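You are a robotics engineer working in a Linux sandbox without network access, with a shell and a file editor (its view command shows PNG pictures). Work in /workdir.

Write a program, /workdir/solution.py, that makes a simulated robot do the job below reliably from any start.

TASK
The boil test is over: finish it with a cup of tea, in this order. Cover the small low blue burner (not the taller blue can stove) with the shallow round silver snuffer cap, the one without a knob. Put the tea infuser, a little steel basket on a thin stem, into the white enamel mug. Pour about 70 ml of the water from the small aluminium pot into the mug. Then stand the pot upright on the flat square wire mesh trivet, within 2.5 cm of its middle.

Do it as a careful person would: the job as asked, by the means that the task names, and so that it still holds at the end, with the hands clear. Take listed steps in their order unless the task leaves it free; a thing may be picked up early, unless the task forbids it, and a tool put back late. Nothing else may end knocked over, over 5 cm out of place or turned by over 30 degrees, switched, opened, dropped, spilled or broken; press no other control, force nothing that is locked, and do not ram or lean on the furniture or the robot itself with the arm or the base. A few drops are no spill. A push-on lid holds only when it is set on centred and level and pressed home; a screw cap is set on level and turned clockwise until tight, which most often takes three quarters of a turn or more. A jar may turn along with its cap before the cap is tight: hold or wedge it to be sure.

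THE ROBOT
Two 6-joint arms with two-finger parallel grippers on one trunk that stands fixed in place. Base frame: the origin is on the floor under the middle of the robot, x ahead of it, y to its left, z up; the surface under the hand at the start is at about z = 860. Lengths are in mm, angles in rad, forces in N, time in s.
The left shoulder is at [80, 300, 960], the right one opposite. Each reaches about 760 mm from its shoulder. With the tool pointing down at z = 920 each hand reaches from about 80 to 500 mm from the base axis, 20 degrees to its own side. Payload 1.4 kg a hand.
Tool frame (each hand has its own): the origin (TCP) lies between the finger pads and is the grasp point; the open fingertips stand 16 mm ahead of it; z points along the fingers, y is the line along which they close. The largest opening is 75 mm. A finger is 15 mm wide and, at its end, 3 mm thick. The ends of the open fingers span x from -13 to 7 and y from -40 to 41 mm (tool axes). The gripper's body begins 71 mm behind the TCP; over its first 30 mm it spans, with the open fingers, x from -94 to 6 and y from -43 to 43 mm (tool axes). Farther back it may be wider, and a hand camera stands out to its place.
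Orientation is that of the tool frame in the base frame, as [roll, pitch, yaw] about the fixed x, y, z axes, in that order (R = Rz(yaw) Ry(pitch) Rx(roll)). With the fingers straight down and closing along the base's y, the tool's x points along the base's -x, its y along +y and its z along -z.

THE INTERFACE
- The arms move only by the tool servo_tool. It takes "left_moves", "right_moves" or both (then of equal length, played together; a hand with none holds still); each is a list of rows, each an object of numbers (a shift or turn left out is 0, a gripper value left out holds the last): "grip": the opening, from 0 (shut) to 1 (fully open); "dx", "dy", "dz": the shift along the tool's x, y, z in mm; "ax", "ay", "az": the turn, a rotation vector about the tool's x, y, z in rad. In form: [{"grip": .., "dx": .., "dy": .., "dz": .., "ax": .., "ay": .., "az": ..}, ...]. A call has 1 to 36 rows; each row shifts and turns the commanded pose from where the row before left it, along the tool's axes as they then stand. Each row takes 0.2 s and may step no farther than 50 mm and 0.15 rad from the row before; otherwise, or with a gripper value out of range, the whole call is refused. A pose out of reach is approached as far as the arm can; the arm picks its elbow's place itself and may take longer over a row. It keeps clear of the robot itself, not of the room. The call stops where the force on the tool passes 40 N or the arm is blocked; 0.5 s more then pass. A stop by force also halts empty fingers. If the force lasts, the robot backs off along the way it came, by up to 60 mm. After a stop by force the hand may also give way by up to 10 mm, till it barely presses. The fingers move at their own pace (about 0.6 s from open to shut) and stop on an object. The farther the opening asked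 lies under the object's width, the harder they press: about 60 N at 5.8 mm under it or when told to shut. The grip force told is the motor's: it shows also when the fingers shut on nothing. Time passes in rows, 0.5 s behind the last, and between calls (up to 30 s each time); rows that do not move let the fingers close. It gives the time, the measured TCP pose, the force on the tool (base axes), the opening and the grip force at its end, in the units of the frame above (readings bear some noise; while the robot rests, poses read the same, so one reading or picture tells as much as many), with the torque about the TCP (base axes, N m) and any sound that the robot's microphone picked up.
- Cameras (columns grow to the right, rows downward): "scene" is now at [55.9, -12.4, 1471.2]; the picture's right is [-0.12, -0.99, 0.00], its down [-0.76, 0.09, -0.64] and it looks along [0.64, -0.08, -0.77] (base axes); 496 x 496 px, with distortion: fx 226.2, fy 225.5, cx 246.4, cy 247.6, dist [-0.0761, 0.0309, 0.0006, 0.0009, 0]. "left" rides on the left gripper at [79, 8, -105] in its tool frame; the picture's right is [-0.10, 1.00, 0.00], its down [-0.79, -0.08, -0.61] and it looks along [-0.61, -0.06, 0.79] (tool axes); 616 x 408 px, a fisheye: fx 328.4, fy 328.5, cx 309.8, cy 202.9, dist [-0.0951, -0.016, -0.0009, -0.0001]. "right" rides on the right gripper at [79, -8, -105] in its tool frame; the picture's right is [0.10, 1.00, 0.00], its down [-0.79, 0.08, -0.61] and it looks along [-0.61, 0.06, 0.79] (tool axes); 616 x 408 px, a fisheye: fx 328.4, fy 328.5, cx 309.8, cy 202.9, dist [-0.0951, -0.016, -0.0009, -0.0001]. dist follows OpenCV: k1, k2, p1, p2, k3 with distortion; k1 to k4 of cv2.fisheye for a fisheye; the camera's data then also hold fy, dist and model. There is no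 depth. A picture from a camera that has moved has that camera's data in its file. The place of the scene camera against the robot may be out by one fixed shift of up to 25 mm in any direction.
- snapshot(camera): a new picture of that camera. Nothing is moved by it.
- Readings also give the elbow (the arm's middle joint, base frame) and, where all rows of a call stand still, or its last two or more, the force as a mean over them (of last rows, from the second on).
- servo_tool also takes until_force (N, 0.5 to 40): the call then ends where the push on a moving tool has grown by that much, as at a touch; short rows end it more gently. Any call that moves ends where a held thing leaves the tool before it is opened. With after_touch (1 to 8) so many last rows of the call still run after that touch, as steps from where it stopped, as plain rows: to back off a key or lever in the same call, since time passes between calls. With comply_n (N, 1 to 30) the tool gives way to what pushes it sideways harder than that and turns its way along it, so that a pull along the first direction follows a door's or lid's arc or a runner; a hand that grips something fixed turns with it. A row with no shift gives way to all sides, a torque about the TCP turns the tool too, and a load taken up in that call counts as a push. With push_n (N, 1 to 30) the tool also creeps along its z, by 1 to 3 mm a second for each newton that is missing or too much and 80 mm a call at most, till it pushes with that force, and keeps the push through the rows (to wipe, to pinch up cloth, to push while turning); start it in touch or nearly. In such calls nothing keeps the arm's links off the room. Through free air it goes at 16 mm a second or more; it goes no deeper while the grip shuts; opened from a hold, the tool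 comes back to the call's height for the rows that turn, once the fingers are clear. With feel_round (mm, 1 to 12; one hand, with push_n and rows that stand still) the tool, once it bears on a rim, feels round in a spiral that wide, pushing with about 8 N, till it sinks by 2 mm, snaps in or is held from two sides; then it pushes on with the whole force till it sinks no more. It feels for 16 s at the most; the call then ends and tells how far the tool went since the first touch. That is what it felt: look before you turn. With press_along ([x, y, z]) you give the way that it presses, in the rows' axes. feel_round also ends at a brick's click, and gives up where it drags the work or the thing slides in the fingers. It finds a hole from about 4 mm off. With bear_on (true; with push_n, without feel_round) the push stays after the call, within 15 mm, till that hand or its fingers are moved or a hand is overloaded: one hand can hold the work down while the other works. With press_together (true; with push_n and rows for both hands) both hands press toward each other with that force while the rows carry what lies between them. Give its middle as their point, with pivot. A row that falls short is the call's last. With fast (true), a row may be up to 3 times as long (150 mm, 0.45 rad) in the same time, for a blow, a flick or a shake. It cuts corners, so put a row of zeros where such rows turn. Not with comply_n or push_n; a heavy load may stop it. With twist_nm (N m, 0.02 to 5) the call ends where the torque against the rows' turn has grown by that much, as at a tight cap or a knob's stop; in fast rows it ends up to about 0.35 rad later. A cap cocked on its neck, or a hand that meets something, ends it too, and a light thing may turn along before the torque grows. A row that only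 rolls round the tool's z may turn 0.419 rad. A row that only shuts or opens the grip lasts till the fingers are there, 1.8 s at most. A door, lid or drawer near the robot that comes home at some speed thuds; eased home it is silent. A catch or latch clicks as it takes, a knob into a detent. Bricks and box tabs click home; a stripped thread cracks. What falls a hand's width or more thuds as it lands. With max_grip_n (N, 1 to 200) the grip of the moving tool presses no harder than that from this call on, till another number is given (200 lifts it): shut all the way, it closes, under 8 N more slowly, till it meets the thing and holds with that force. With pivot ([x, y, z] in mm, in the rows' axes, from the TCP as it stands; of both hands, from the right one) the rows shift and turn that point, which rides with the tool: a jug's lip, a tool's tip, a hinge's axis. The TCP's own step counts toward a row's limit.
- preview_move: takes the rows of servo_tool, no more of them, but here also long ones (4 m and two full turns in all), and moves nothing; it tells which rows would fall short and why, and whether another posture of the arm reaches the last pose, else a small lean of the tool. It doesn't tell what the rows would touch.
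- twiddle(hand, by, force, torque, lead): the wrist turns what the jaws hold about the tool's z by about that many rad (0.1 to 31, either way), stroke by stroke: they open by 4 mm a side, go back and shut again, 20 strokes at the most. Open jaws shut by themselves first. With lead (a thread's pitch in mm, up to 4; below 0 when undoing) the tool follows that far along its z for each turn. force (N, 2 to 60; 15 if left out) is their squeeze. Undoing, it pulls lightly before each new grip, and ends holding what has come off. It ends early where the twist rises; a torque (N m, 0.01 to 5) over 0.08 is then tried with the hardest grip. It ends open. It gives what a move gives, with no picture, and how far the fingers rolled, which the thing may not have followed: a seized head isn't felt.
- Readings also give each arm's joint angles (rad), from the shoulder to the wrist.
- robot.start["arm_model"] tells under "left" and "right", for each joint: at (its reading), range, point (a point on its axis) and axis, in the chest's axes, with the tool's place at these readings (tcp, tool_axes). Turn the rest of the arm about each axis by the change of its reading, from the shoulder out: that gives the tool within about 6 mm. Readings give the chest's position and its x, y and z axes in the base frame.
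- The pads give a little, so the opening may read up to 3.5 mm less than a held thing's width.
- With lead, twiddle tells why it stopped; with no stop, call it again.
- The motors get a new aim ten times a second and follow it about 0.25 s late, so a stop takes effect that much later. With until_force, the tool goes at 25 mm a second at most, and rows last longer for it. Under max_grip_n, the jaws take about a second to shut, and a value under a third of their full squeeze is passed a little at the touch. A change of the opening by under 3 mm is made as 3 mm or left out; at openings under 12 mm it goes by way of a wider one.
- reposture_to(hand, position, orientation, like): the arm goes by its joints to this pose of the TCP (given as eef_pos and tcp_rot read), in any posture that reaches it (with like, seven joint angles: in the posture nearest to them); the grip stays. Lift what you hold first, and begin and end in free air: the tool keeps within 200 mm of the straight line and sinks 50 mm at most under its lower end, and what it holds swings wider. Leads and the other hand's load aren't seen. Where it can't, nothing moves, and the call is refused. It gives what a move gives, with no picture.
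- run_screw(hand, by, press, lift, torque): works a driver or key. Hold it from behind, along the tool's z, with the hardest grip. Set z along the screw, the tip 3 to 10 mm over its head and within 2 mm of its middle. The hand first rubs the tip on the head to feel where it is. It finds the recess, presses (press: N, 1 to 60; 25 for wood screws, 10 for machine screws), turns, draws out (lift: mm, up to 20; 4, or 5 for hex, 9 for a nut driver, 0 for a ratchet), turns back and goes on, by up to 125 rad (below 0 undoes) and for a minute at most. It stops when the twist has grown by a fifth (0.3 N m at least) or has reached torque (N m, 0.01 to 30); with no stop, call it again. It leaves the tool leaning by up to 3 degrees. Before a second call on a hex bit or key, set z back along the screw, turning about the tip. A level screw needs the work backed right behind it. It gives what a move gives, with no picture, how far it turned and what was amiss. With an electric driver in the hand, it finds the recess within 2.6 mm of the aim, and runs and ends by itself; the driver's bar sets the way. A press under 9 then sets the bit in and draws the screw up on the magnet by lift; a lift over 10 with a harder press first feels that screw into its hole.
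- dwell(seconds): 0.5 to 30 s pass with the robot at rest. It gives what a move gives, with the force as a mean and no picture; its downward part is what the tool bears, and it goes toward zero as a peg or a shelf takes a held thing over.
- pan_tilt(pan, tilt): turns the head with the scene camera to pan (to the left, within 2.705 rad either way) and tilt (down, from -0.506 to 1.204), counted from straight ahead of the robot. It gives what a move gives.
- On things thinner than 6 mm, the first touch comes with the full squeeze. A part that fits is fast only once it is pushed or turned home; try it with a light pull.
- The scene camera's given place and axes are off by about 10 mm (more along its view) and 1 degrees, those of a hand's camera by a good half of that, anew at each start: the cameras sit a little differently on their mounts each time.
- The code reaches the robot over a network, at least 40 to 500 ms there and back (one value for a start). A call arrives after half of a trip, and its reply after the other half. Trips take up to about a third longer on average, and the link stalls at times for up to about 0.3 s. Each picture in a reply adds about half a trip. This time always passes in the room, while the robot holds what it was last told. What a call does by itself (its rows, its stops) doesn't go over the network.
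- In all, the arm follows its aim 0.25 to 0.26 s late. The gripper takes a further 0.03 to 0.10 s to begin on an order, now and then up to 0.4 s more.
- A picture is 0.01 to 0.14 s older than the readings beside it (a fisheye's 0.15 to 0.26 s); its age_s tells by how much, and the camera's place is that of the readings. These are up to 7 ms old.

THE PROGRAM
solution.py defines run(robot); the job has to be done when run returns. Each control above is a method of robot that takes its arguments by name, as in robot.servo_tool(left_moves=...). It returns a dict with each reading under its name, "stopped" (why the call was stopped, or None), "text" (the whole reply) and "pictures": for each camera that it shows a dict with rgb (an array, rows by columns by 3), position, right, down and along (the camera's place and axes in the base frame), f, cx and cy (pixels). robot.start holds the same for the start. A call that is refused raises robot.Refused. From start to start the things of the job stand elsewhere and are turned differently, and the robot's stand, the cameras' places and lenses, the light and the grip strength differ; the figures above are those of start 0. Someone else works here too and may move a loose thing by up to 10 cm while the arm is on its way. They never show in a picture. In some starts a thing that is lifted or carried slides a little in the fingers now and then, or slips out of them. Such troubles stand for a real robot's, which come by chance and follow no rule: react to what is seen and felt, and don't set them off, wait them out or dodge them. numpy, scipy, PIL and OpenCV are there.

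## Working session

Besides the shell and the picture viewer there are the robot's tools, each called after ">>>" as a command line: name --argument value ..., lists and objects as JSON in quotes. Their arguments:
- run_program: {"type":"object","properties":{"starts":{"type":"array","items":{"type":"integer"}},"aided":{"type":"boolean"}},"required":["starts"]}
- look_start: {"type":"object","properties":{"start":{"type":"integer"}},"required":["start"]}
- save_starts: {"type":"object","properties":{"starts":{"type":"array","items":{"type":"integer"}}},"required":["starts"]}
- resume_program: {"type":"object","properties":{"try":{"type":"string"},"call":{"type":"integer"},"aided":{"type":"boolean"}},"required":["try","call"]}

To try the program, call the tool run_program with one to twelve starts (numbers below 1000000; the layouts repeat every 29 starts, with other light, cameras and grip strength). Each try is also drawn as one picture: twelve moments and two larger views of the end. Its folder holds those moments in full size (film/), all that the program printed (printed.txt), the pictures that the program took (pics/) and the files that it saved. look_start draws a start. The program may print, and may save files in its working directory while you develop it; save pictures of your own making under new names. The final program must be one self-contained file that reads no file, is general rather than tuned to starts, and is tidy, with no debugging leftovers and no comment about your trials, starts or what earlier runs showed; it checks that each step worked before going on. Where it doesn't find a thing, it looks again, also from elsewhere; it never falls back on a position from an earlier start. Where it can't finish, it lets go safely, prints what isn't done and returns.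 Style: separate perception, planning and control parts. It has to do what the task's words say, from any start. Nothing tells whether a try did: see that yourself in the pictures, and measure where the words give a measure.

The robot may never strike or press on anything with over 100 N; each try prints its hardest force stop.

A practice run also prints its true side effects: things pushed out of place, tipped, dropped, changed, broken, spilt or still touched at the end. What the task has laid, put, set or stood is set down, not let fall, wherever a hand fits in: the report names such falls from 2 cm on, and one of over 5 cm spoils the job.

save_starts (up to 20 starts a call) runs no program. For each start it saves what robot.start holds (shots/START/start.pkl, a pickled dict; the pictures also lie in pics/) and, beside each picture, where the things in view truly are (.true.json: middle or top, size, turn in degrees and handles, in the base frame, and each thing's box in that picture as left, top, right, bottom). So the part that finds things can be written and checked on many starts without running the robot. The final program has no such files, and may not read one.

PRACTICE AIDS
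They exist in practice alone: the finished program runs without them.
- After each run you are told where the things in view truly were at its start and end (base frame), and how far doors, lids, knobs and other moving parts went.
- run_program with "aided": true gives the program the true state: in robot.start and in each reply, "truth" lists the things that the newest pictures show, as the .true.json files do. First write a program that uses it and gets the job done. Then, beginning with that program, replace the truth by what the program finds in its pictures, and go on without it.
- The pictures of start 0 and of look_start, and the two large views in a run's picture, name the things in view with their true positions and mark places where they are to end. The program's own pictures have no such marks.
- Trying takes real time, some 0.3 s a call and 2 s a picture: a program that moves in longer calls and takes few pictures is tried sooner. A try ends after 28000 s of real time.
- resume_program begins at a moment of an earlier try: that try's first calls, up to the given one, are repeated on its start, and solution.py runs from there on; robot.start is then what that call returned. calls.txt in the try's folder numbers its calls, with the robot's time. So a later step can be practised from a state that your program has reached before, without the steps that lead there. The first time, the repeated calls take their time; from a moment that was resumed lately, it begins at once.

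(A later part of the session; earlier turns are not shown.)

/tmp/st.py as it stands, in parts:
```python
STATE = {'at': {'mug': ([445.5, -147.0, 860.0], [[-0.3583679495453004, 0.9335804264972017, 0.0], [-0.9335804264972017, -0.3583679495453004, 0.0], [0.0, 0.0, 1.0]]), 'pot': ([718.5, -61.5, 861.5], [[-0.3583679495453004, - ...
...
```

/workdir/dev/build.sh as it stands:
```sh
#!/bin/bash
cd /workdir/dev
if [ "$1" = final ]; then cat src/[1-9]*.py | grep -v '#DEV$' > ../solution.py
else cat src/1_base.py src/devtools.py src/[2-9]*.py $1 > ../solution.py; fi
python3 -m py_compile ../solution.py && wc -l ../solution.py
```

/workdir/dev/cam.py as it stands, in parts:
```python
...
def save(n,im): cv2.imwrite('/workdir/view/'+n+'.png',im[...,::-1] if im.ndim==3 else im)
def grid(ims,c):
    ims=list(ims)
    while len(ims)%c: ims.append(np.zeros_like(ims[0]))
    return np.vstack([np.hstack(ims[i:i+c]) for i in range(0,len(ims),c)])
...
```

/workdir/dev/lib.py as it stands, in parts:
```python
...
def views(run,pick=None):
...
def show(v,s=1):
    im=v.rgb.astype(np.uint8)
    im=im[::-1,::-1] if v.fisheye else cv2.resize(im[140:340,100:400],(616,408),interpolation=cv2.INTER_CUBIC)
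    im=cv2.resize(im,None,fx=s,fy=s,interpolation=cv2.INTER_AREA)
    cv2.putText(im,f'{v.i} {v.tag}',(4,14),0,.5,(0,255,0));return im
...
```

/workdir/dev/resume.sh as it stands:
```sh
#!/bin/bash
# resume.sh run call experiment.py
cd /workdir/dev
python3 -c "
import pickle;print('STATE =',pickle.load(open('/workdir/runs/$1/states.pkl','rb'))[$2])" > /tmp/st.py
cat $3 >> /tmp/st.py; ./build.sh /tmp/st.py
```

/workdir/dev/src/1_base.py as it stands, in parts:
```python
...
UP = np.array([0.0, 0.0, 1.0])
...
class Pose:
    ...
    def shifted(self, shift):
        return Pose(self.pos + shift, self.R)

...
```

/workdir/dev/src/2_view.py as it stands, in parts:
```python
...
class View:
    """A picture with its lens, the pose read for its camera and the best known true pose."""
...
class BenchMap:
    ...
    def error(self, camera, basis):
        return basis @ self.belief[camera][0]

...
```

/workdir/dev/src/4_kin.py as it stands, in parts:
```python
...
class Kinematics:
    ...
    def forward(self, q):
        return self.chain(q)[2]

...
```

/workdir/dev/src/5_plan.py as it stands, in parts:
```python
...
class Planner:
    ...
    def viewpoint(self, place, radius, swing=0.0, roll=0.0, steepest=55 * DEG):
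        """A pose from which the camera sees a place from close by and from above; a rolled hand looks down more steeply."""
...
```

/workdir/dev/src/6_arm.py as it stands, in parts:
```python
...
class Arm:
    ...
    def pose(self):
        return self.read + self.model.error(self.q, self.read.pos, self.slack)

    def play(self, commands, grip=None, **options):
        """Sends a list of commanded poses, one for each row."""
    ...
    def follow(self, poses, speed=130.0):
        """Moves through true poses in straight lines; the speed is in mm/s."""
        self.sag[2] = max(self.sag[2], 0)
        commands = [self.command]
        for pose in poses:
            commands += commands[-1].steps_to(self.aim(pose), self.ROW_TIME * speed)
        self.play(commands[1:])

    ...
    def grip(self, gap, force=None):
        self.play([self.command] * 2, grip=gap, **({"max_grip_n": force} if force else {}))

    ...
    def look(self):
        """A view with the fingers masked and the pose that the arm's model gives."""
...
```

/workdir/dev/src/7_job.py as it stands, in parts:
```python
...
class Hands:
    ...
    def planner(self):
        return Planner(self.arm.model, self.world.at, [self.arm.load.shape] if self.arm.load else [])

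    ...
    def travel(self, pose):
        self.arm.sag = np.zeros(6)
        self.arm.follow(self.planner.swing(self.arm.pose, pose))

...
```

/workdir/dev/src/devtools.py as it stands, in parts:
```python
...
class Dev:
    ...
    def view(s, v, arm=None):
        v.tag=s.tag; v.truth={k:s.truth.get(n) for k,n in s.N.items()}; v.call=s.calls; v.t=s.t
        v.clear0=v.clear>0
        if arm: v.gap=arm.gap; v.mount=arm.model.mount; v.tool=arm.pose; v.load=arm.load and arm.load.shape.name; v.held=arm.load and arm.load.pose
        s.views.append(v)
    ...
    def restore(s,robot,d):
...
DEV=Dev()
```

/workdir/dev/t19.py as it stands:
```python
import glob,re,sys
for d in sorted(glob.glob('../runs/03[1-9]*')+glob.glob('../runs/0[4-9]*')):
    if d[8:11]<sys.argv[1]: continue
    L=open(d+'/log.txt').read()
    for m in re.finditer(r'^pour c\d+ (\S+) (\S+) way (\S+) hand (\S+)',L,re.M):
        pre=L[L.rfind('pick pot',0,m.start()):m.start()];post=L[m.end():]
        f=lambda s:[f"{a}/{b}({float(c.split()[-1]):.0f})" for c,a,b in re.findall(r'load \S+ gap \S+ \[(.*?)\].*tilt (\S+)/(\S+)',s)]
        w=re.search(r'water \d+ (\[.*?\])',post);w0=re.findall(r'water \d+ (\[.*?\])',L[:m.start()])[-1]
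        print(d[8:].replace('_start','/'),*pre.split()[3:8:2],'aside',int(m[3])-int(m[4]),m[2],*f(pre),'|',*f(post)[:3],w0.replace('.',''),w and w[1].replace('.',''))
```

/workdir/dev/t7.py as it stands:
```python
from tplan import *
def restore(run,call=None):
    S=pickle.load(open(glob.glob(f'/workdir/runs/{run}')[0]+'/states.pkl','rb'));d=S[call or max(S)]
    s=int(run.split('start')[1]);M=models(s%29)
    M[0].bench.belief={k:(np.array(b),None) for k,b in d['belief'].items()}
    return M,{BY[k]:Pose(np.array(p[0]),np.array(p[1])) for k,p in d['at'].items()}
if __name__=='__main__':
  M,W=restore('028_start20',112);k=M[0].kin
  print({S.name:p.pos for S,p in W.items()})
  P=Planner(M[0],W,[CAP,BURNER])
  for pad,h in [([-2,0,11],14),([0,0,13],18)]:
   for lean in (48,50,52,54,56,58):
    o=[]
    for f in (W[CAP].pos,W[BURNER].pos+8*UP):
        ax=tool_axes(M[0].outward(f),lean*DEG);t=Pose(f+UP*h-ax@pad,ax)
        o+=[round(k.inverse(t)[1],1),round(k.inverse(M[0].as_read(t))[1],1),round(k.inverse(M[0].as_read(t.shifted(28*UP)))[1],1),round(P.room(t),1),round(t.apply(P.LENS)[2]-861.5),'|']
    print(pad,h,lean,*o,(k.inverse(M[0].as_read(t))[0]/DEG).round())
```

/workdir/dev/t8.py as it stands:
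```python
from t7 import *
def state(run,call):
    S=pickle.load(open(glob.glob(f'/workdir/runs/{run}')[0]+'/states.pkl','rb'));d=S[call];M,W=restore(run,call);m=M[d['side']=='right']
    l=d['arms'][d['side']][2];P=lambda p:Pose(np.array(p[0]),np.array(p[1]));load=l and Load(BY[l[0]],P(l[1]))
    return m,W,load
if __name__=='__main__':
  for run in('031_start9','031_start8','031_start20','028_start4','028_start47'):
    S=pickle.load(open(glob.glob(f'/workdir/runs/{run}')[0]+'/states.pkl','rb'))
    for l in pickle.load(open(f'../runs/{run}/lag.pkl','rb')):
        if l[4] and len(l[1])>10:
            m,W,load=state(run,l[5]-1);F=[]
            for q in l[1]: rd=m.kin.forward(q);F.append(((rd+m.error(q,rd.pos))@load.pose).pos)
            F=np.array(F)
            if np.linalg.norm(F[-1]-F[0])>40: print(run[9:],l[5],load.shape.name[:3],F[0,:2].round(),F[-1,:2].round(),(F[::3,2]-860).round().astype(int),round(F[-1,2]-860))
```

>>> run_program --starts '[7,8,17,25]' --aided true

```text
start 7: the program ran to its end; ended at 503 s after 235 calls; force stops 0; side effects: none; picture: runs/044_start7/film.png
truly, at the start (base frame, mm): silver snuffer cap middle [655.0, 129.0, 871.0], turned -78.0 degrees; small blue burner middle [599.0, -30.0, 873.0], turned -144.0 degrees; steel tea infuser middle [364.0, 151.0, 912.0], turned -9.0 degrees; enamel mug middle [490.0, -170.0, 900.0], turned 95.0 degrees; aluminium pot middle [704.0, -106.0, 891.0], turned 130.0 degrees; mesh trivet top top [495.0, -20.0, 862.0], turned -90.0 degrees; lighter trigger middle [617.0, 440.0, 881.0], slid to -0.0 (shut 0.0, open 3.0); green long lighter middle [619.0, 413.0, 870.0], turned -86.0 degrees; square mesh trivet middle [495.0, -20.0, 861.0], turned -90.0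 degrees; stopwatch start button middle [717.0, 442.0, 878.0], slid to -0.0 (shut 0.0, open 2.0); aluminium pot lid middle [745.0, 355.0, 870.0], turned -90.0 degrees; stopwatch reset button middle [722.0, 465.0, 878.0], slid to -0.0 (shut 0.0, open 2.0); grey stopwatch middle [735.0, 450.0, 868.0], turned -102.0 degrees; scale power button middle [669.0, -232.0, 876.0], slid to -0.0 (shut 0.0, open 2.0); scale tare button middle [693.0, -315.0, 876.0], slid to -0.0 (shut 0.0, open 2.0); small measuring cup middle [795.0, 255.0, 880.0], turned -70.0 degrees
truly, at the end (base frame, mm): silver snuffer cap middle [597.0, -30.0, 879.0], turned -93.0 degrees; small blue burner middle [599.0, -30.0, 873.0], turned -144.0 degrees; steel tea infuser middle [472.0, -189.0, 916.0], turned -50.0 degrees; enamel mug middle [490.0, -170.0, 900.0], turned 95.0 degrees; aluminium pot middle [492.0, -22.0, 891.0], turned 101.0 degrees; mesh trivet top top [495.0, -20.0, 862.0], turned -90.0 degrees; lighter trigger middle [617.0, 440.0, 881.0], slid to -0.0 (shut 0.0, open 3.0); green long lighter middle [619.0, 413.0, 870.0], turned -86.0 degrees; teaspoon middle [605.0, -550.0, 867.0], turned -87.0 degrees
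truly, parts that move: lighter trigger slides from 0 (shut) to 3 (open) mm: -0 at the start, -0 to -0 on the way, -0 at the end; stopwatch start button slides from 0 (shut) to 2 (open) mm: -0 at the start, -0 to -0 on the way, -0 at the end; stopwatch reset button slides from 0 (shut) to 2 (open) mm: -0 at the start, -0 to -0 on the way, -0 at the end; scale power button slides from 0 (shut) to 2 (open) mm: -0 at the start, -0 to -0 on the way, -0 at the end; scale tare button slides from 0 (shut) to 2 (open) mm: -0 at the start, -0 to -0 on the way, -0 at the end

start 8: the program ran to its end; ended at 542 s after 261 calls; force stops 0; side effects: none; picture: runs/044_start8/film.png
truly, at the start (base frame, mm): silver snuffer cap middle [644.0, 91.0, 871.0], turned 91.0 degrees; small blue burner middle [610.0, -7.0, 873.0], turned 22.0 degrees; steel tea infuser middle [493.0, 218.0, 912.0], turned 159.0 degrees; enamel mug middle [423.0, -235.0, 900.0], turned -154.0 degrees; aluminium pot middle [757.0, -93.0, 891.0], turned 20.0 degrees; mesh trivet top top [495.0, -20.0, 862.0], turned -90.0 degrees; scale power button middle [669.0, -232.0, 876.0], slid to -0.0 (shut 0.0, open 2.0); scale tare button middle [693.0, -315.0, 876.0], slid to -0.0 (shut 0.0, open 2.0); black digital scale middle [736.0, -257.0, 869.0], turned -74.0 degrees; white bottle cap middle [740.0, -395.0, 867.0], turned -90.0 degrees; green long lighter middle [619.0, 413.0, 870.0], turned -86.0 degrees; square mesh trivet middle [495.0, -20.0, 861.0], turned -90.0 degrees; teaspoon middle [605.0, -550.0, 867.0], turned -87.0 degrees; aluminium heat sheet middle [694.0, -20.0, 861.0], turned -90.0 degrees; stopwatch start button middle [717.0, 442.0, 878.0], slid to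 -0.0 (shut 0.0, open 2.0); aluminium pot lid middle [745.0, 355.0, 870.0], turned -90.0 degrees
truly, at the end (base frame, mm): silver snuffer cap middle [607.0, -7.0, 879.0], turned 81.0 degrees; small blue burner middle [610.0, -7.0, 873.0], turned 22.0 degrees; steel tea infuser middle [420.0, -225.0, 916.0], turned 114.0 degrees; enamel mug middle [423.0, -235.0, 900.0], turned -154.0 degrees; aluminium pot middle [493.0, -17.0, 891.0], turned 41.0 degrees; mesh trivet top top [495.0, -20.0, 862.0], turned -90.0 degrees; lighter trigger middle [617.0, 440.0, 881.0], slid to -0.0 (shut 0.0, open 3.0); green long lighter middle [619.0, 413.0, 870.0], turned -86.0 degrees; teaspoon middle [605.0, -550.0, 867.0], turned -87.0 degrees; scale tare button middle [693.0, -315.0, 876.0], slid to -0.0 (shut 0.0, open 2.0)
truly, parts that move: scale power button slides from 0 (shut) to 2 (open) mm: -0 at the start, -0 to -0 on the way, -0 at the end; scale tare button slides from 0 (shut) to 2 (open) mm: -0 at the start, -0 to -0 on the way, -0 at the end; stopwatch start button slides from 0 (shut) to 2 (open) mm: -0 at the start, -0 to -0 on the way, -0 at the end; lighter trigger slides from 0 (shut) to 3 (open) mm: -0 at the start, -0 to -0 on the way, -0 at the end; stopwatch reset button slides from 0 (shut) to 2 (open) mm: -0 at the start, -0 to -0 on the way, -0 at the end

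start 17: the program ran to its end; ended at 533 s after 273 calls; force stops 0; side effects: none; picture: runs/044_start17/film.png
truly, at the start (base frame, mm): silver snuffer cap middle [632.0, 180.0, 871.0], turned 20.0 degrees; small blue burner middle [619.0, 71.0, 873.0], turned 68.0 degrees; steel tea infuser middle [484.0, 238.0, 912.0], turned 171.0 degrees; enamel mug middle [436.0, -175.0, 900.0], turned 162.0 degrees; aluminium pot middle [727.0, 8.0, 891.0], turned 74.0 degrees; mesh trivet top top [495.0, 80.0, 862.0], turned -90.0 degrees; teaspoon middle [605.0, -450.0, 867.0], turned -87.0 degrees; square mesh trivet middle [495.0, 80.0, 861.0], turned -90.0 degrees; scale tare button middle [693.0, -215.0, 876.0], slid to -0.0 (shut 0.0, open 2.0); scale power button middle [669.0, -132.0, 876.0], slid to -0.0 (shut 0.0, open 2.0); white bottle cap middle [740.0, -295.0, 867.0], turned -90.0 degrees; black digital scale middle [736.0, -157.0, 869.0], turned -74.0 degrees; lighter trigger middle [617.0, 540.0, 881.0], slid to -0.0 (shut 0.0, open 3.0); sponge middle [640.0, -615.0, 876.0]; green long lighter middle [619.0, 513.0, 870.0], turned -86.0 degrees; aluminium heat sheet middle [694.0, 80.0, 861.0], turned -90.0 degrees
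truly, at the end (base frame, mm): silver snuffer cap middle [619.0, 69.0, 879.0], turned 5.0 degrees; small blue burner middle [619.0, 71.0, 873.0], turned 68.0 degrees; steel tea infuser middle [434.0, -179.0, 916.0], turned 127.0 degrees; enamel mug middle [436.0, -175.0, 900.0], turned 162.0 degrees; aluminium pot middle [491.0, 79.0, 891.0], turned 86.0 degrees; mesh trivet top top [495.0, 80.0, 862.0], turned -90.0 degrees; teaspoon middle [605.0, -450.0, 867.0], turned -87.0 degrees; green long lighter middle [619.0, 513.0, 870.0], turned -86.0 degrees; sponge middle [640.0, -615.0, 876.0]; square mesh trivet middle [495.0, 80.0, 861.0], turned -90.0 degrees
truly, parts that move: scale tare button slides from 0 (shut) to 2 (open) mm: -0 at the start, -0 to -0 on the way, -0 at the end; scale power button slides from 0 (shut) to 2 (open) mm: -0 at the start, -0 to -0 on the way, -0 at the end; lighter trigger slides from 0 (shut) to 3 (open) mm: -0 at the start, -0 to -0 on the way, -0 at the end; thermometer power button slides from 0 (shut) to 2 (open) mm: -0 at the start, -0 to -0 on the way, -0 at the end; stopwatch start button slides from 0 (shut) to 2 (open) mm: -0 at the start, -0 to -0 on the way, -0 at the end

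start 25: the program ran to its end; ended at 933 s after 422 calls; force stops 0; side effects: spilled 13 ml or g; something was spilt; picture: runs/044_start25/film.png
truly, at the start (base frame, mm): silver snuffer cap middle [680.0, 168.0, 871.0], turned -71.0 degrees; small blue burner middle [687.0, 82.0, 873.0], turned -114.0 degrees; steel tea infuser middle [485.0, 232.0, 912.0], turned 49.0 degrees; enamel mug middle [558.0, -264.0, 900.0], turned -4.0 degrees; aluminium pot middle [694.0, -59.0, 891.0], turned 92.0 degrees; mesh trivet top top [545.0, 30.0, 862.0], turned -90.0 degrees; scale power button middle [719.0, -182.0, 876.0], slid to -0.0 (shut 0.0, open 2.0); teaspoon middle [655.0, -500.0, 867.0], turned -87.0 degrees; scale tare button middle [743.0, -265.0, 876.0], slid to -0.0 (shut 0.0, open 2.0); square mesh trivet middle [545.0, 30.0, 861.0], turned -90.0 degrees; white bottle cap middle [790.0, -345.0, 867.0], turned -90.0 degrees; black digital scale middle [786.0, -207.0, 869.0], turned -74.0 degrees; lighter trigger middle [667.0, 490.0, 881.0], slid to -0.0 (shut 0.0, open 3.0); green long lighter middle [669.0, 463.0, 870.0], turned -86.0 degrees
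truly, at the end (base frame, mm): silver snuffer cap middle [688.0, 82.0, 879.0], turned -53.0 degrees; small blue burner middle [687.0, 82.0, 873.0], turned -114.0 degrees; steel tea infuser middle [529.0, -263.0, 916.0], turned -21.0 degrees; enamel mug middle [558.0, -264.0, 900.0], turned -4.0 degrees; aluminium pot middle [541.0, 30.0, 891.0], turned 124.0 degrees; mesh trivet top top [545.0, 30.0, 862.0], turned -90.0 degrees; teaspoon middle [655.0, -500.0, 867.0], turned -87.0 degrees; green long lighter middle [669.0, 463.0, 870.0], turned -86.0 degrees
truly, parts that move: scale power button slides from 0 (shut) to 2 (open) mm: -0 at the start, -0 to -0 on the way, -0 at the end; scale tare button slides from 0 (shut) to 2 (open) mm: -0 at the start, -0 to -0 on the way, -0 at the end; lighter trigger slides from 0 (shut) to 3 (open) mm: -0 at the start, -0 to -0 on the way, -0 at the end; stopwatch start button slides from 0 (shut) to 2 (open) mm: -0 at the start, -0 to -0 on the way, -0 at the end; thermometer power button slides from 0 (shut) to 2 (open) mm: -0 at the start, -0 to -0 on the way, -0 at the end; thermometer unit button slides from 0 (shut) to 2 (open) mm: -0 at the start, -0 to -0 on the way, -0 at the end; stopwatch reset button slides from 0 (shut) to 2 (open) mm: -0 at the start, -0 to -0 on the way, -0 at the end
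```

```bash
cd /workdir/dev && python3 sm.py 044; python3 t19.py 044
```

```text
## 044_start17 search 0.61 0.70 0.77 0.58 0.49 0.77 unlocated 0 mount 0.97 0.95
  cap c46 left l38 s10 (24,24,2) r.64[-7,3,0] c.89 END [4.78 -1.16 8.] bur 0.00
  infuser c96 left l54 s0 (24,24,26) r.65 v21L.69[1,0,-10,0,0] v22L.70[0,0,7,0,0] END 0.77
  w3 [92. 84. 91.] shift pot [680. -40. 860.] pot c159 right l60 s-0 (13,24,18) r.54 pot c196 right l58 s0 (24,24,20) r.56 pour c215 36.4 80.8 way 71 hand 27 cost 11 v39L.38 c.50 w5 [24. 24. 25.] END tri 0.66 [0 0] [3. -1.89 2.] POURED 67 USE 650 MB 82 s cpu 533 s 273 calls
## 044_start25 search 0.64 0.76 0.80 0.63 0.56 0.79 unlocated 0 mount 0.98 0.97
  cap c46 left l50 s-25 (24,14,26) r.66[6,-4,-1] c.89 END [3.38 -0.12 8.] bur 0.00
  shift infuser [400. 0. 860.] infuser c95 left l28 s0 (24,24,0) r.75 infuser c130 right l32 s0 (24,24,4) r.75 END 0.78
  w3 [95. 93. 95.] pot c184 right l60 s0 (24,24,30) r.69 STOP 198 right [640.6 -60.3 939.7] t: 427.1 SETBACK 198 the right arm stopped: stopped in row 9 (right hand): the held thing left the tool; the commanded  w3 [94. 90. 87.] pot c229 right l50 s0 (24,24,4) r.71 pour c260 36.3 80.5 way 79 hand 24 cost 23 c.64 SETBACK 275 the pot has slid in the fingers w6 [20. 36. 36.] POURED 56 pot c312 right l46 s25 (24,24,10) r.72 STOP 330 right [450.5 -283.8 1000.5] t: 720.5 SETBACK 330 the right arm stopped: stopped in row 15 (right hand): the held thing left the tool; the commanded w5 [15. 9. 8.] pot c368 right l46 s45 (24,24,11) r.62 w4 [14. 14. 18.] END tri 0.78 [-2 -4] [1.28 3.15 2.] USE 841 MB 121 s cpu 933 s 422 calls
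## 044_start7 search 0.71 0.71 0.73 0.64 0.50 0.83 unlocated 0 mount 0.96 0.99
  cap c46 left l46 s0 (24,24,8) r.75 c.81 END [1.89 -0.76 8.] bur 0.00
  infuser c99 right l32 s0 (24,24,4) r.74[0,3,5] v24L.61[1,0,-5,0,0] down[4,1,5] END 0.69
  w3 [97. 99. 100.] pot c149 right l62 s25 (24,24,38) r.64 pour c177 33.7 76.1 way -50 hand 5 cost 7 c.68[-3,-1,5] w5 [29. 26. 29.] END tri 0.74 [0 1] [3.69 -2.18 2.] POURED 70 USE 639 MB 71 s cpu 503 s 235 calls
## 044_start8 search 0.65 0.64 0.76 0.65 0.62 0.85 unlocated 0 mount 0.92 0.99
  cap c46 left l46 s0 (24,24,8) r.66 c.90 END [0.49 0.93 8.] bur 0.00
  infuser c95 left l54 s0 (13,14,26) r.62 v22L.66[0,0,5,0,0] END 0.64
  w3 [98. 95. 96.] shift pot [700. -120. 860.] pot c148 right l68 s0 (24,14,47) r.54 pot c184 right l56 s-5 (24,24,11) r.60 pour c206 34.5 77.4 way 75 hand 31 cost 6 c.54 w4 [26. 30. 31.] END tri 0.73 [0 0] [2.35 -1.05 2.] POURED 66 USE 631 MB 76 s cpu 542 s 261 calls
044/17 right 58 0 aside 44 80.8 0.7/1(0) 0.7/1(0) | 36.0/35(0) 36.9/35(0) 1.5/3(0) [92 84 91] [24 24 25]
044/25 right 50 0 aside 55 80.5 0.3/0(0) 0.6/1(0) 0.2/1(0) | 36.3/35(0) 36.6/33(0) 1.0/4(0) [94 90 87] [20 36 36]
044/7 right 62 25 aside -55 76.1 0.2/0(0) 0.4/0(0) | 33.8/33(0) 32.2/32(0) 0.9/1(0) [ 97  99 100] [29 26 29]
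044/8 right 56 -5 aside 44 77.4 0.3/0(0) 0.2/1(0) | 34.6/34(0) 33.4/33(0) 0.8/1(0) [98 95 96] [26 30 31]
```

```bash
cd /workdir/dev && sed -n '/^pick pot c184/,$p' ../runs/044_start25/log.txt | grep -v '^left\|^righ\| True \|settle' | cut -c1-170; python3 - <<'E'
from t8 import *
run='044_start25'
for l in pickle.load(open(f'../runs/{run}/lag.pkl','rb')):
    if l[4] and l[5]>184:
        m,W,load=state(run,l[5]-1)
        if not load: continue
        rd=m.kin.forward(l[2]);F=((rd+m.error(l[2],rd.pos))@load.pose).pos
        print(l[5],len(l[1]),l[3],(F-[0,0,860]).round().astype(int),end=' | ')
E
```

```text
pick pot c184 right lean 60 swing 0 (24, 24, 30)
  v36 ready 0.69 [0.79 1.42 1.09] vs truth [ 2.8 -0.8  0.9] tilt 0.0/0
  shut 63.7 [ 1.26 -1.51 -0.33] lag [-0.73  0.72 -3.85] vs truth [2.8 0.2 0.9] tilt 0.0/0
  v37 load 0.49 gap 63.7 [0.6 0.7 2.  0.  0. ] vs truth [3.8 1.2 0.5] tilt 0.6/1
  route 27 47
  STOP 198 right [640.6 -60.3 939.7] t: 427.1
SETBACK 198 the right arm stopped: stopped in row 9 (right hand): the held thing left the tool; the commanded pose is now the measured one
  v38 pot 0.08 sight 1.0 wide 0.79 [-52 -13] | snu 0.66 [0 0] | tri 0.80 [1 1]
  v39 pot 0.74 [0 0] | snu 0.42 sight 0.7 wide 0.47 [ 0 -2] | tri 0.84 [0 0]
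  v40 pot 0.75 [0 0] | snu 0.47 [ -9 -16] | tri 0.77 [1 0]
  water 3 [94. 90. 87.] handle -279 pot [649.0, -67.0, 891.0] yaw 90.0 tilt 0 z [862.0, 920.0]
  v44 pot 0.76 [1 0] | snu 0.50 [ -9 -15] | tri 0.83 [0 1]
pick pot c229 right lean 50 swing 0 (24, 24, 4)
  v45 ready 0.71 [-1.18 -0.12  0.14] vs truth [ 3.2  0.  -0. ] tilt 0.0/0
  shut 63.6 [ 0.07 -1.19 -0.76] lag [ 0.38 -0.45 -5.67] vs truth [ 3.2  0.  -0. ] tilt 0.0/0
  v46 load 0.56 gap 63.6 [-0.2  1.2  1.2  0.   0. ] vs truth [4.1 1.2 0.5] tilt 0.3/0
  route 23 45
  v47 load 0.57 gap 63.6 [-0.1 -0.1 -0.1  0.   0. ] vs truth [5.  1.4 0.7] tilt 0.6/1
  v47 mug 0.67 [15 -2]
  v48 load 0.51 gap 63.1 [ 4.  -0.1 -1.3  0.   0. ] vs truth [ 2.6 -0.1  0.1] tilt 0.2/1
  v48 snu 0.52 [1 0]
pour c260 36.3 80.5 way 79 hand 24 cost 23
  v49 load 0.51 gap 62.4 [ 1.7 -0.5  2.9  0.   0. ] vs truth [ 3.5 -0.4 -1.1] tilt 36.3/35
  confirm 0.64 [ 1.69 -2.21 -0.15] vs truth [ 0.6 -2.3 -0.2] tilt 0.0/0
  v50 load 0.47 gap 61.8 [ 4.5 -0.4 -0.7  0.   0. ] vs truth [ 0.9 -3.3  1. ] tilt 36.6/33
  v51 load 0.64 gap 61.8 [-0.8  1.1  0.8  0.   0. ] vs truth [ 1.9 -0.4  0.4] tilt 1.0/4
  route 14 47
SETBACK 275 the pot has slid in the fingers
  v52 mug 0.78 [1 0] | pot 0.73 [0 0] | snu 0.42 sight 0.6 wide 0.54 [2 3]
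  v53 mug 0.76 [0 0] | pot 0.75 [1 0]
  water 6 [20. 36. 36.] handle -150 pot [512.0, -369.0, 889.0] yaw 86.0 tilt 0 z [860.0, 919.0]
  POURED 56.017214044095
  v60 mug 0.80 [0 0] | pot 0.72 [0 0]
pick pot c312 right lean 46 swing 25 (24, 24, 10)
  v61 ready 0.72 [ 1.39  1.13 -0.92] vs truth [ 1.9 -0.1  0.9] tilt 0.0/0
  shut 63.4 [-0.07  0.69 -0.22] lag [ 1.09 -2.12 -2.67] vs truth [ 1.9 -1.1  0.9] tilt 0.0/0
  v62 load 0.53 gap 63.4 [0.7 0.6 0.  0.  0. ] vs truth [ 1.9 -0.7 -0.3] tilt 0.1/0
  route 0 48
  STOP 330 right [ 450.5 -283.8 1000.5] t: 720.5
SETBACK 330 the right arm stopped: stopped in row 15 (right hand): the held thing left the tool; the commanded pose is now the measured one
  v63 mug 0.74 [0 0] | pot 0.00 sight 1.0 wide 0.69 [ 24 -57] | snu 0.49 [-2 -1]
  v64 mug 0.66 [ 2 -1] | pot 0.67 [ 0 -1]
  v65 mug 0.65 [-2 -1] | pot 0.68 [0 0]
  water 5 [15.  9.  8.] handle -231 pot [539.0, -429.0, 889.0] yaw 120.0 tilt 0 z [860.0, 919.0]
  v71 mug 0.68 [0 2] | pot 0.66 [0 0]
pick pot c368 right lean 46 swing 45 (24, 24, 11)
  v72 ready 0.62 [-1.18 -2.99 -0.7 ] vs truth [-1.7 -3.8  1.2] tilt 0.0/0
  shut 64.0 [ 0.08  0.68 -1.36] lag [-1.04 -1.27 -1.11] vs truth [-1.7 -3.8  1.2] tilt 0.0/0
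  v73 load 0.45 gap 64.0 [-1.6  0.4  3.4  0.   0. ] vs truth [ 1.  -0.9 -0.5] tilt 0.4/0
  route 0 47
  v74 load 0.54 gap 64.0 [-0.6 -0.1  0.9  0.   0. ] vs truth [3.8 1.  2. ] tilt 0.6/1
  v74 tri 0.68 [1 2]
  down [0.63 1.97 1.39] lag [-1.92 -4.19 -8.11]
  v75 pot 0.70 [-2 -2]
  water 4 [14. 14. 18.] handle -227 pot [541.0, 30.0, 891.0] yaw 124.0 tilt 0 z [862.0, 921.0]
  END tri 0.78 [-2 -4] [1.28 3.15 2.  ] trivet [545.0, 30.0, 861.0] yaw -90.0 tilt 0 z [860.0, 862.0]
USE 841 MB 121 s cpu 933 s 422 calls
193 7 418.1 [696 -63   4] | 194 7 420.3 [698 -61   9] | 195 6 422.2 [701 -60  15] | 196 1 423.2 [701 -60  15] | 198 27 427.1 [648 -56  32] | 199 3 428.5 [647 -56  31] | 200 14 432.1 [709 -51  28] | 201 6 434.0 [709 -55  23] | 202 7 436.2 [711 -55  21] | 203 7 438.4 [710 -56  21] | 243 7 525.7 [652 -69   6] | 244 7 527.9 [655 -69   9] | 245 6 529.8 [656 -67  10] | 246 6 531.8 [658 -66  13] | 247 6 533.8 [658 -65  18] | 248 1 534.8 [658 -65  18] | 250 23 541.6 [ 479 -141   35] | 251 6 543.6 [ 480 -142   36] | 252 6 545.6 [ 479 -144   33] | 253 6 547.5 [ 480 -146   32] | 254 6 549.5 [ 478 -146   26] | 255 1 550.4 [ 479 -146   26] | 257 22 556.9 [ 538 -278  115] | 258 6 558.9 [ 539 -278  113] | 259 1 559.9 [ 539 -278  113] | 261 5 563.0 [ 538 -278  115] | 262 21 567.9 [ 535 -305  130] | 263 6 569.9 [ 536 -304  131] | 264 6 571.9 [ 533 -305  126] | 265 6 573.9 [ 533 -304  129] | 266 6 575.8 [ 534 -305  129] | 267 1 576.8 [ 534 -305  129] | 269 6 580.1 [ 534 -307  126] | 270 24 585.8 [ 542 -287  138] | 271 1 586.7 [ 542 -287  138] | 273 9 590.6 [ 545 -266  144] | 274 1 591.5 [ 545 -267  144] | 276 3 594.4 [ 546 -265  144] | 277 34 602.0 [ 518 -371   10] | 278 6 603.9 [ 519 -370    8] | 279 6 605.9 [ 516 -370    2] | 280 6 607.9 [ 517 -370    2] | 325 7 709.4 [ 511 -369    2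] | 326 7 711.5 [ 516 -371   11] | 327 6 713.5 [ 520 -371   16] | 328 1 714.5 [ 520 -371   16] | 330 36 720.5 [ 452 -282  105] | 331 3 721.9 [ 452 -282  105] | 332 36 729.9 [ 526 -374   68] | 333 7 732.1 [ 529 -373   21] | 334 6 734.1 [ 527 -372   16] | 335 7 736.2 [ 521 -370    3] | 336 6 738.2 [ 520 -369    1] | 380 7 838.0 [ 538 -428    7] | 381 6 840.0 [ 541 -430   12] | 382 6 841.9 [ 541 -432   17] | 383 1 842.9 [ 541 -432   17] | 385 36 852.4 [478 -58  39] | 386 11 855.3 [550  23  34] | 387 6 857.3 [550  25  34] | 388 7 859.5 [548  31  25] | 389 6 861.4 [546  31  22] | 390 1 862.4 [546  31  22] | 392 7 866.0 [548  33  12] | 393 6 868.0 [548  33   9] | 394 6 869.9 [549  34  11] | 395 8 872.3 [549  34   3] | 396 6 874.3 [549  34   3] | 397 6 876.2 [550  34   3] | 398 6 878.2 [550  34   3] | 
```

```bash
cd /workdir/dev && cat > t22.py <<'E'
from lib import *
V=views('044_start25',lambda i,d:d.get('load')=='pot')
ims=[show(v,.62) for v in V][:12]
save('a',grid(ims,4))
E
python3 t22.py
```

```text
(no output)
```

View /workdir/view/a.png

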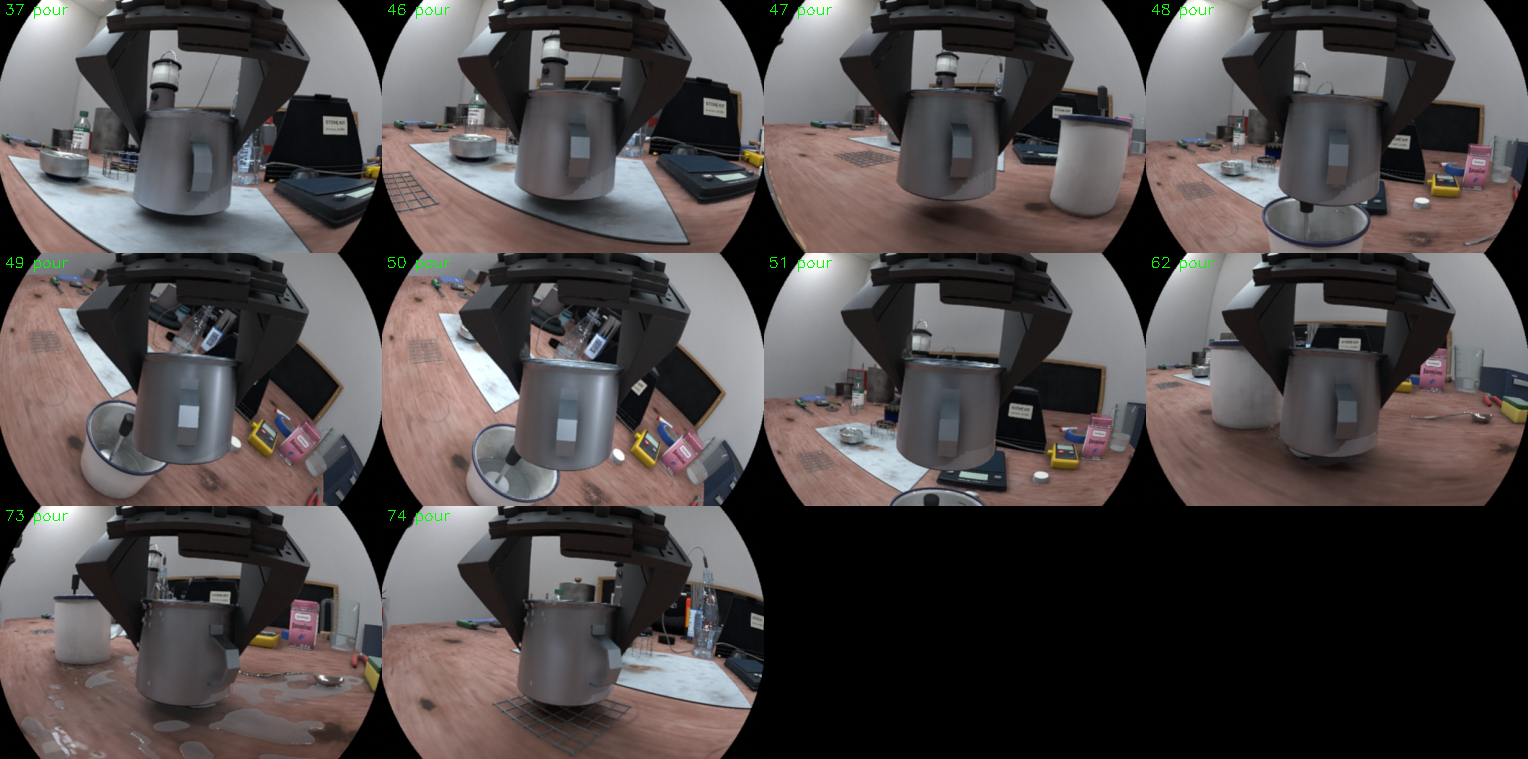

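```bash
cd /workdir/dev && cat > x9.py <<'E'
def _run(robot):
    J=DEV.job=DEV.restore(robot,STATE);H=J.hands;arm=H.arm;arm.command=arm.read
    say=lambda w:print(w,arm.reply['t'],arm.gap,arm.reply['right_grip_force'],arm.pose.pos)
    say('start');arm.look();say('look');print(DEV.say('pot'))
    DEV.view(View('scene',robot.snapshot(camera='scene')['pictures']['scene']));print(DEV.say('pot'))
    for i in range(2): arm.play([arm.command]*3);say('wait')
    arm.grip(0);say('shut');arm.play([arm.command]*3);say('wait')
    arm.load=None;arm.grip(75);arm.follow([arm.pose.shifted(40*UP)]);H.travel(H.planner.viewpoint(np.array([490,-350,880.]),90));arm.look();print(DEV.say('pot'))
E
./resume.sh 044_start25 329 x9.py
```

```text
1995 ../solution.py
```

>>> resume_program --try "044_start25" --call 331 --aided true

```text
start 25: the program ran to its end; ended at 737 s after 12 calls; force stops 0; side effects: spilled 13 ml or g; pot was dropped, not set down; something was spilt; picture: runs/045_start25/film.png
truly, at the start (base frame, mm): silver snuffer cap middle [680.0, 168.0, 871.0], turned -71.0 degrees; small blue burner middle [687.0, 82.0, 873.0], turned -114.0 degrees; steel tea infuser middle [485.0, 232.0, 912.0], turned 49.0 degrees; enamel mug middle [558.0, -264.0, 900.0], turned -4.0 degrees; aluminium pot middle [694.0, -59.0, 891.0], turned 92.0 degrees; mesh trivet top top [545.0, 30.0, 862.0], turned -90.0 degrees; scale power button middle [719.0, -182.0, 876.0], slid to -0.0 (shut 0.0, open 2.0); teaspoon middle [655.0, -500.0, 867.0], turned -87.0 degrees; scale tare button middle [743.0, -265.0, 876.0], slid to -0.0 (shut 0.0, open 2.0); square mesh trivet middle [545.0, 30.0, 861.0], turned -90.0 degrees; white bottle cap middle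 [790.0, -345.0, 867.0], turned -90.0 degrees; black digital scale middle [786.0, -207.0, 869.0], turned -74.0 degrees; lighter trigger middle [667.0, 490.0, 881.0], slid to -0.0 (shut 0.0, open 3.0); green long lighter middle [669.0, 463.0, 870.0], turned -86.0 degrees
truly, at the end (base frame, mm): silver snuffer cap middle [688.0, 82.0, 879.0], turned -53.0 degrees; small blue burner middle [687.0, 82.0, 873.0], turned -114.0 degrees; steel tea infuser middle [529.0, -263.0, 916.0], turned -21.0 degrees; enamel mug middle [558.0, -264.0, 900.0], turned -4.0 degrees; aluminium pot middle [528.0, -410.0, 889.0], turned 112.0 degrees; mesh trivet top top [545.0, 30.0, 862.0], turned -90.0 degrees; scale tare button middle [743.0, -265.0, 876.0], slid to -0.0 (shut 0.0, open 2.0); scale power button middle [719.0, -182.0, 876.0], slid to -0.0 (shut 0.0, open 2.0); white bottle cap middle [790.0, -345.0, 867.0], turned -90.0 degrees; black digital scale middle [786.0, -207.0, 869.0], turned -74.0 degrees; square mesh trivet middle [545.0, 30.0, 861.0], turned -90.0 degrees; sponge middle [690.0, -665.0, 876.0]; green long lighter middle [669.0, 463.0, 870.0], turned -86.0 degrees
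truly, parts that move: scale power button slides from 0 (shut) to 2 (open) mm: -0 at the start, -0 to -0 on the way, -0 at the end; scale tare button slides from 0 (shut) to 2 (open) mm: -0 at the start, -0 to -0 on the way, -0 at the end; lighter trigger slides from 0 (shut) to 3 (open) mm: -0 at the start, -0 to -0 on the way, -0 at the end; stopwatch start button slides from 0 (shut) to 2 (open) mm: -0 at the start, -0 to -0 on the way, -0 at the end; stopwatch reset button slides from 0 (shut) to 2 (open) mm: -0 at the start, -0 to -0 on the way, -0 at the end
```

```bash
cut -c1-200 /workdir/runs/045*/log.txt; cd /workdir/dev; cat > t22.py <<'E'
from lib import *
save('a',grid([show(v) for v in views('045_start25')],3))
E
python3 t22.py
```

```text
start 721.9 32.5 0.0 [ 450.56 -281.62 1000.37]
look 722.9 22.5 0.0 [ 450.56 -281.64 1000.37]
pot [528.0, -410.0, 889.0] yaw 112.0 tilt 0 z [860.0, 919.0]
pot [528.0, -410.0, 889.0] yaw 112.0 tilt 0 z [860.0, 919.0]
wait 725.0 0.5 0.1 [ 450.56 -281.64 1000.37]
wait 726.4 0.0 42.8 [ 450.45 -282.1  1000.38]
shut 727.6 0.0 42.6 [ 450.45 -282.1  1000.38]
wait 728.9 0.0 42.2 [ 450.45 -282.1  1000.38]
pot [528.0, -410.0, 889.0] yaw 112.0 tilt 0 z [860.0, 919.0]
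USE 142 MB 2 s cpu 737 s 12 calls
```

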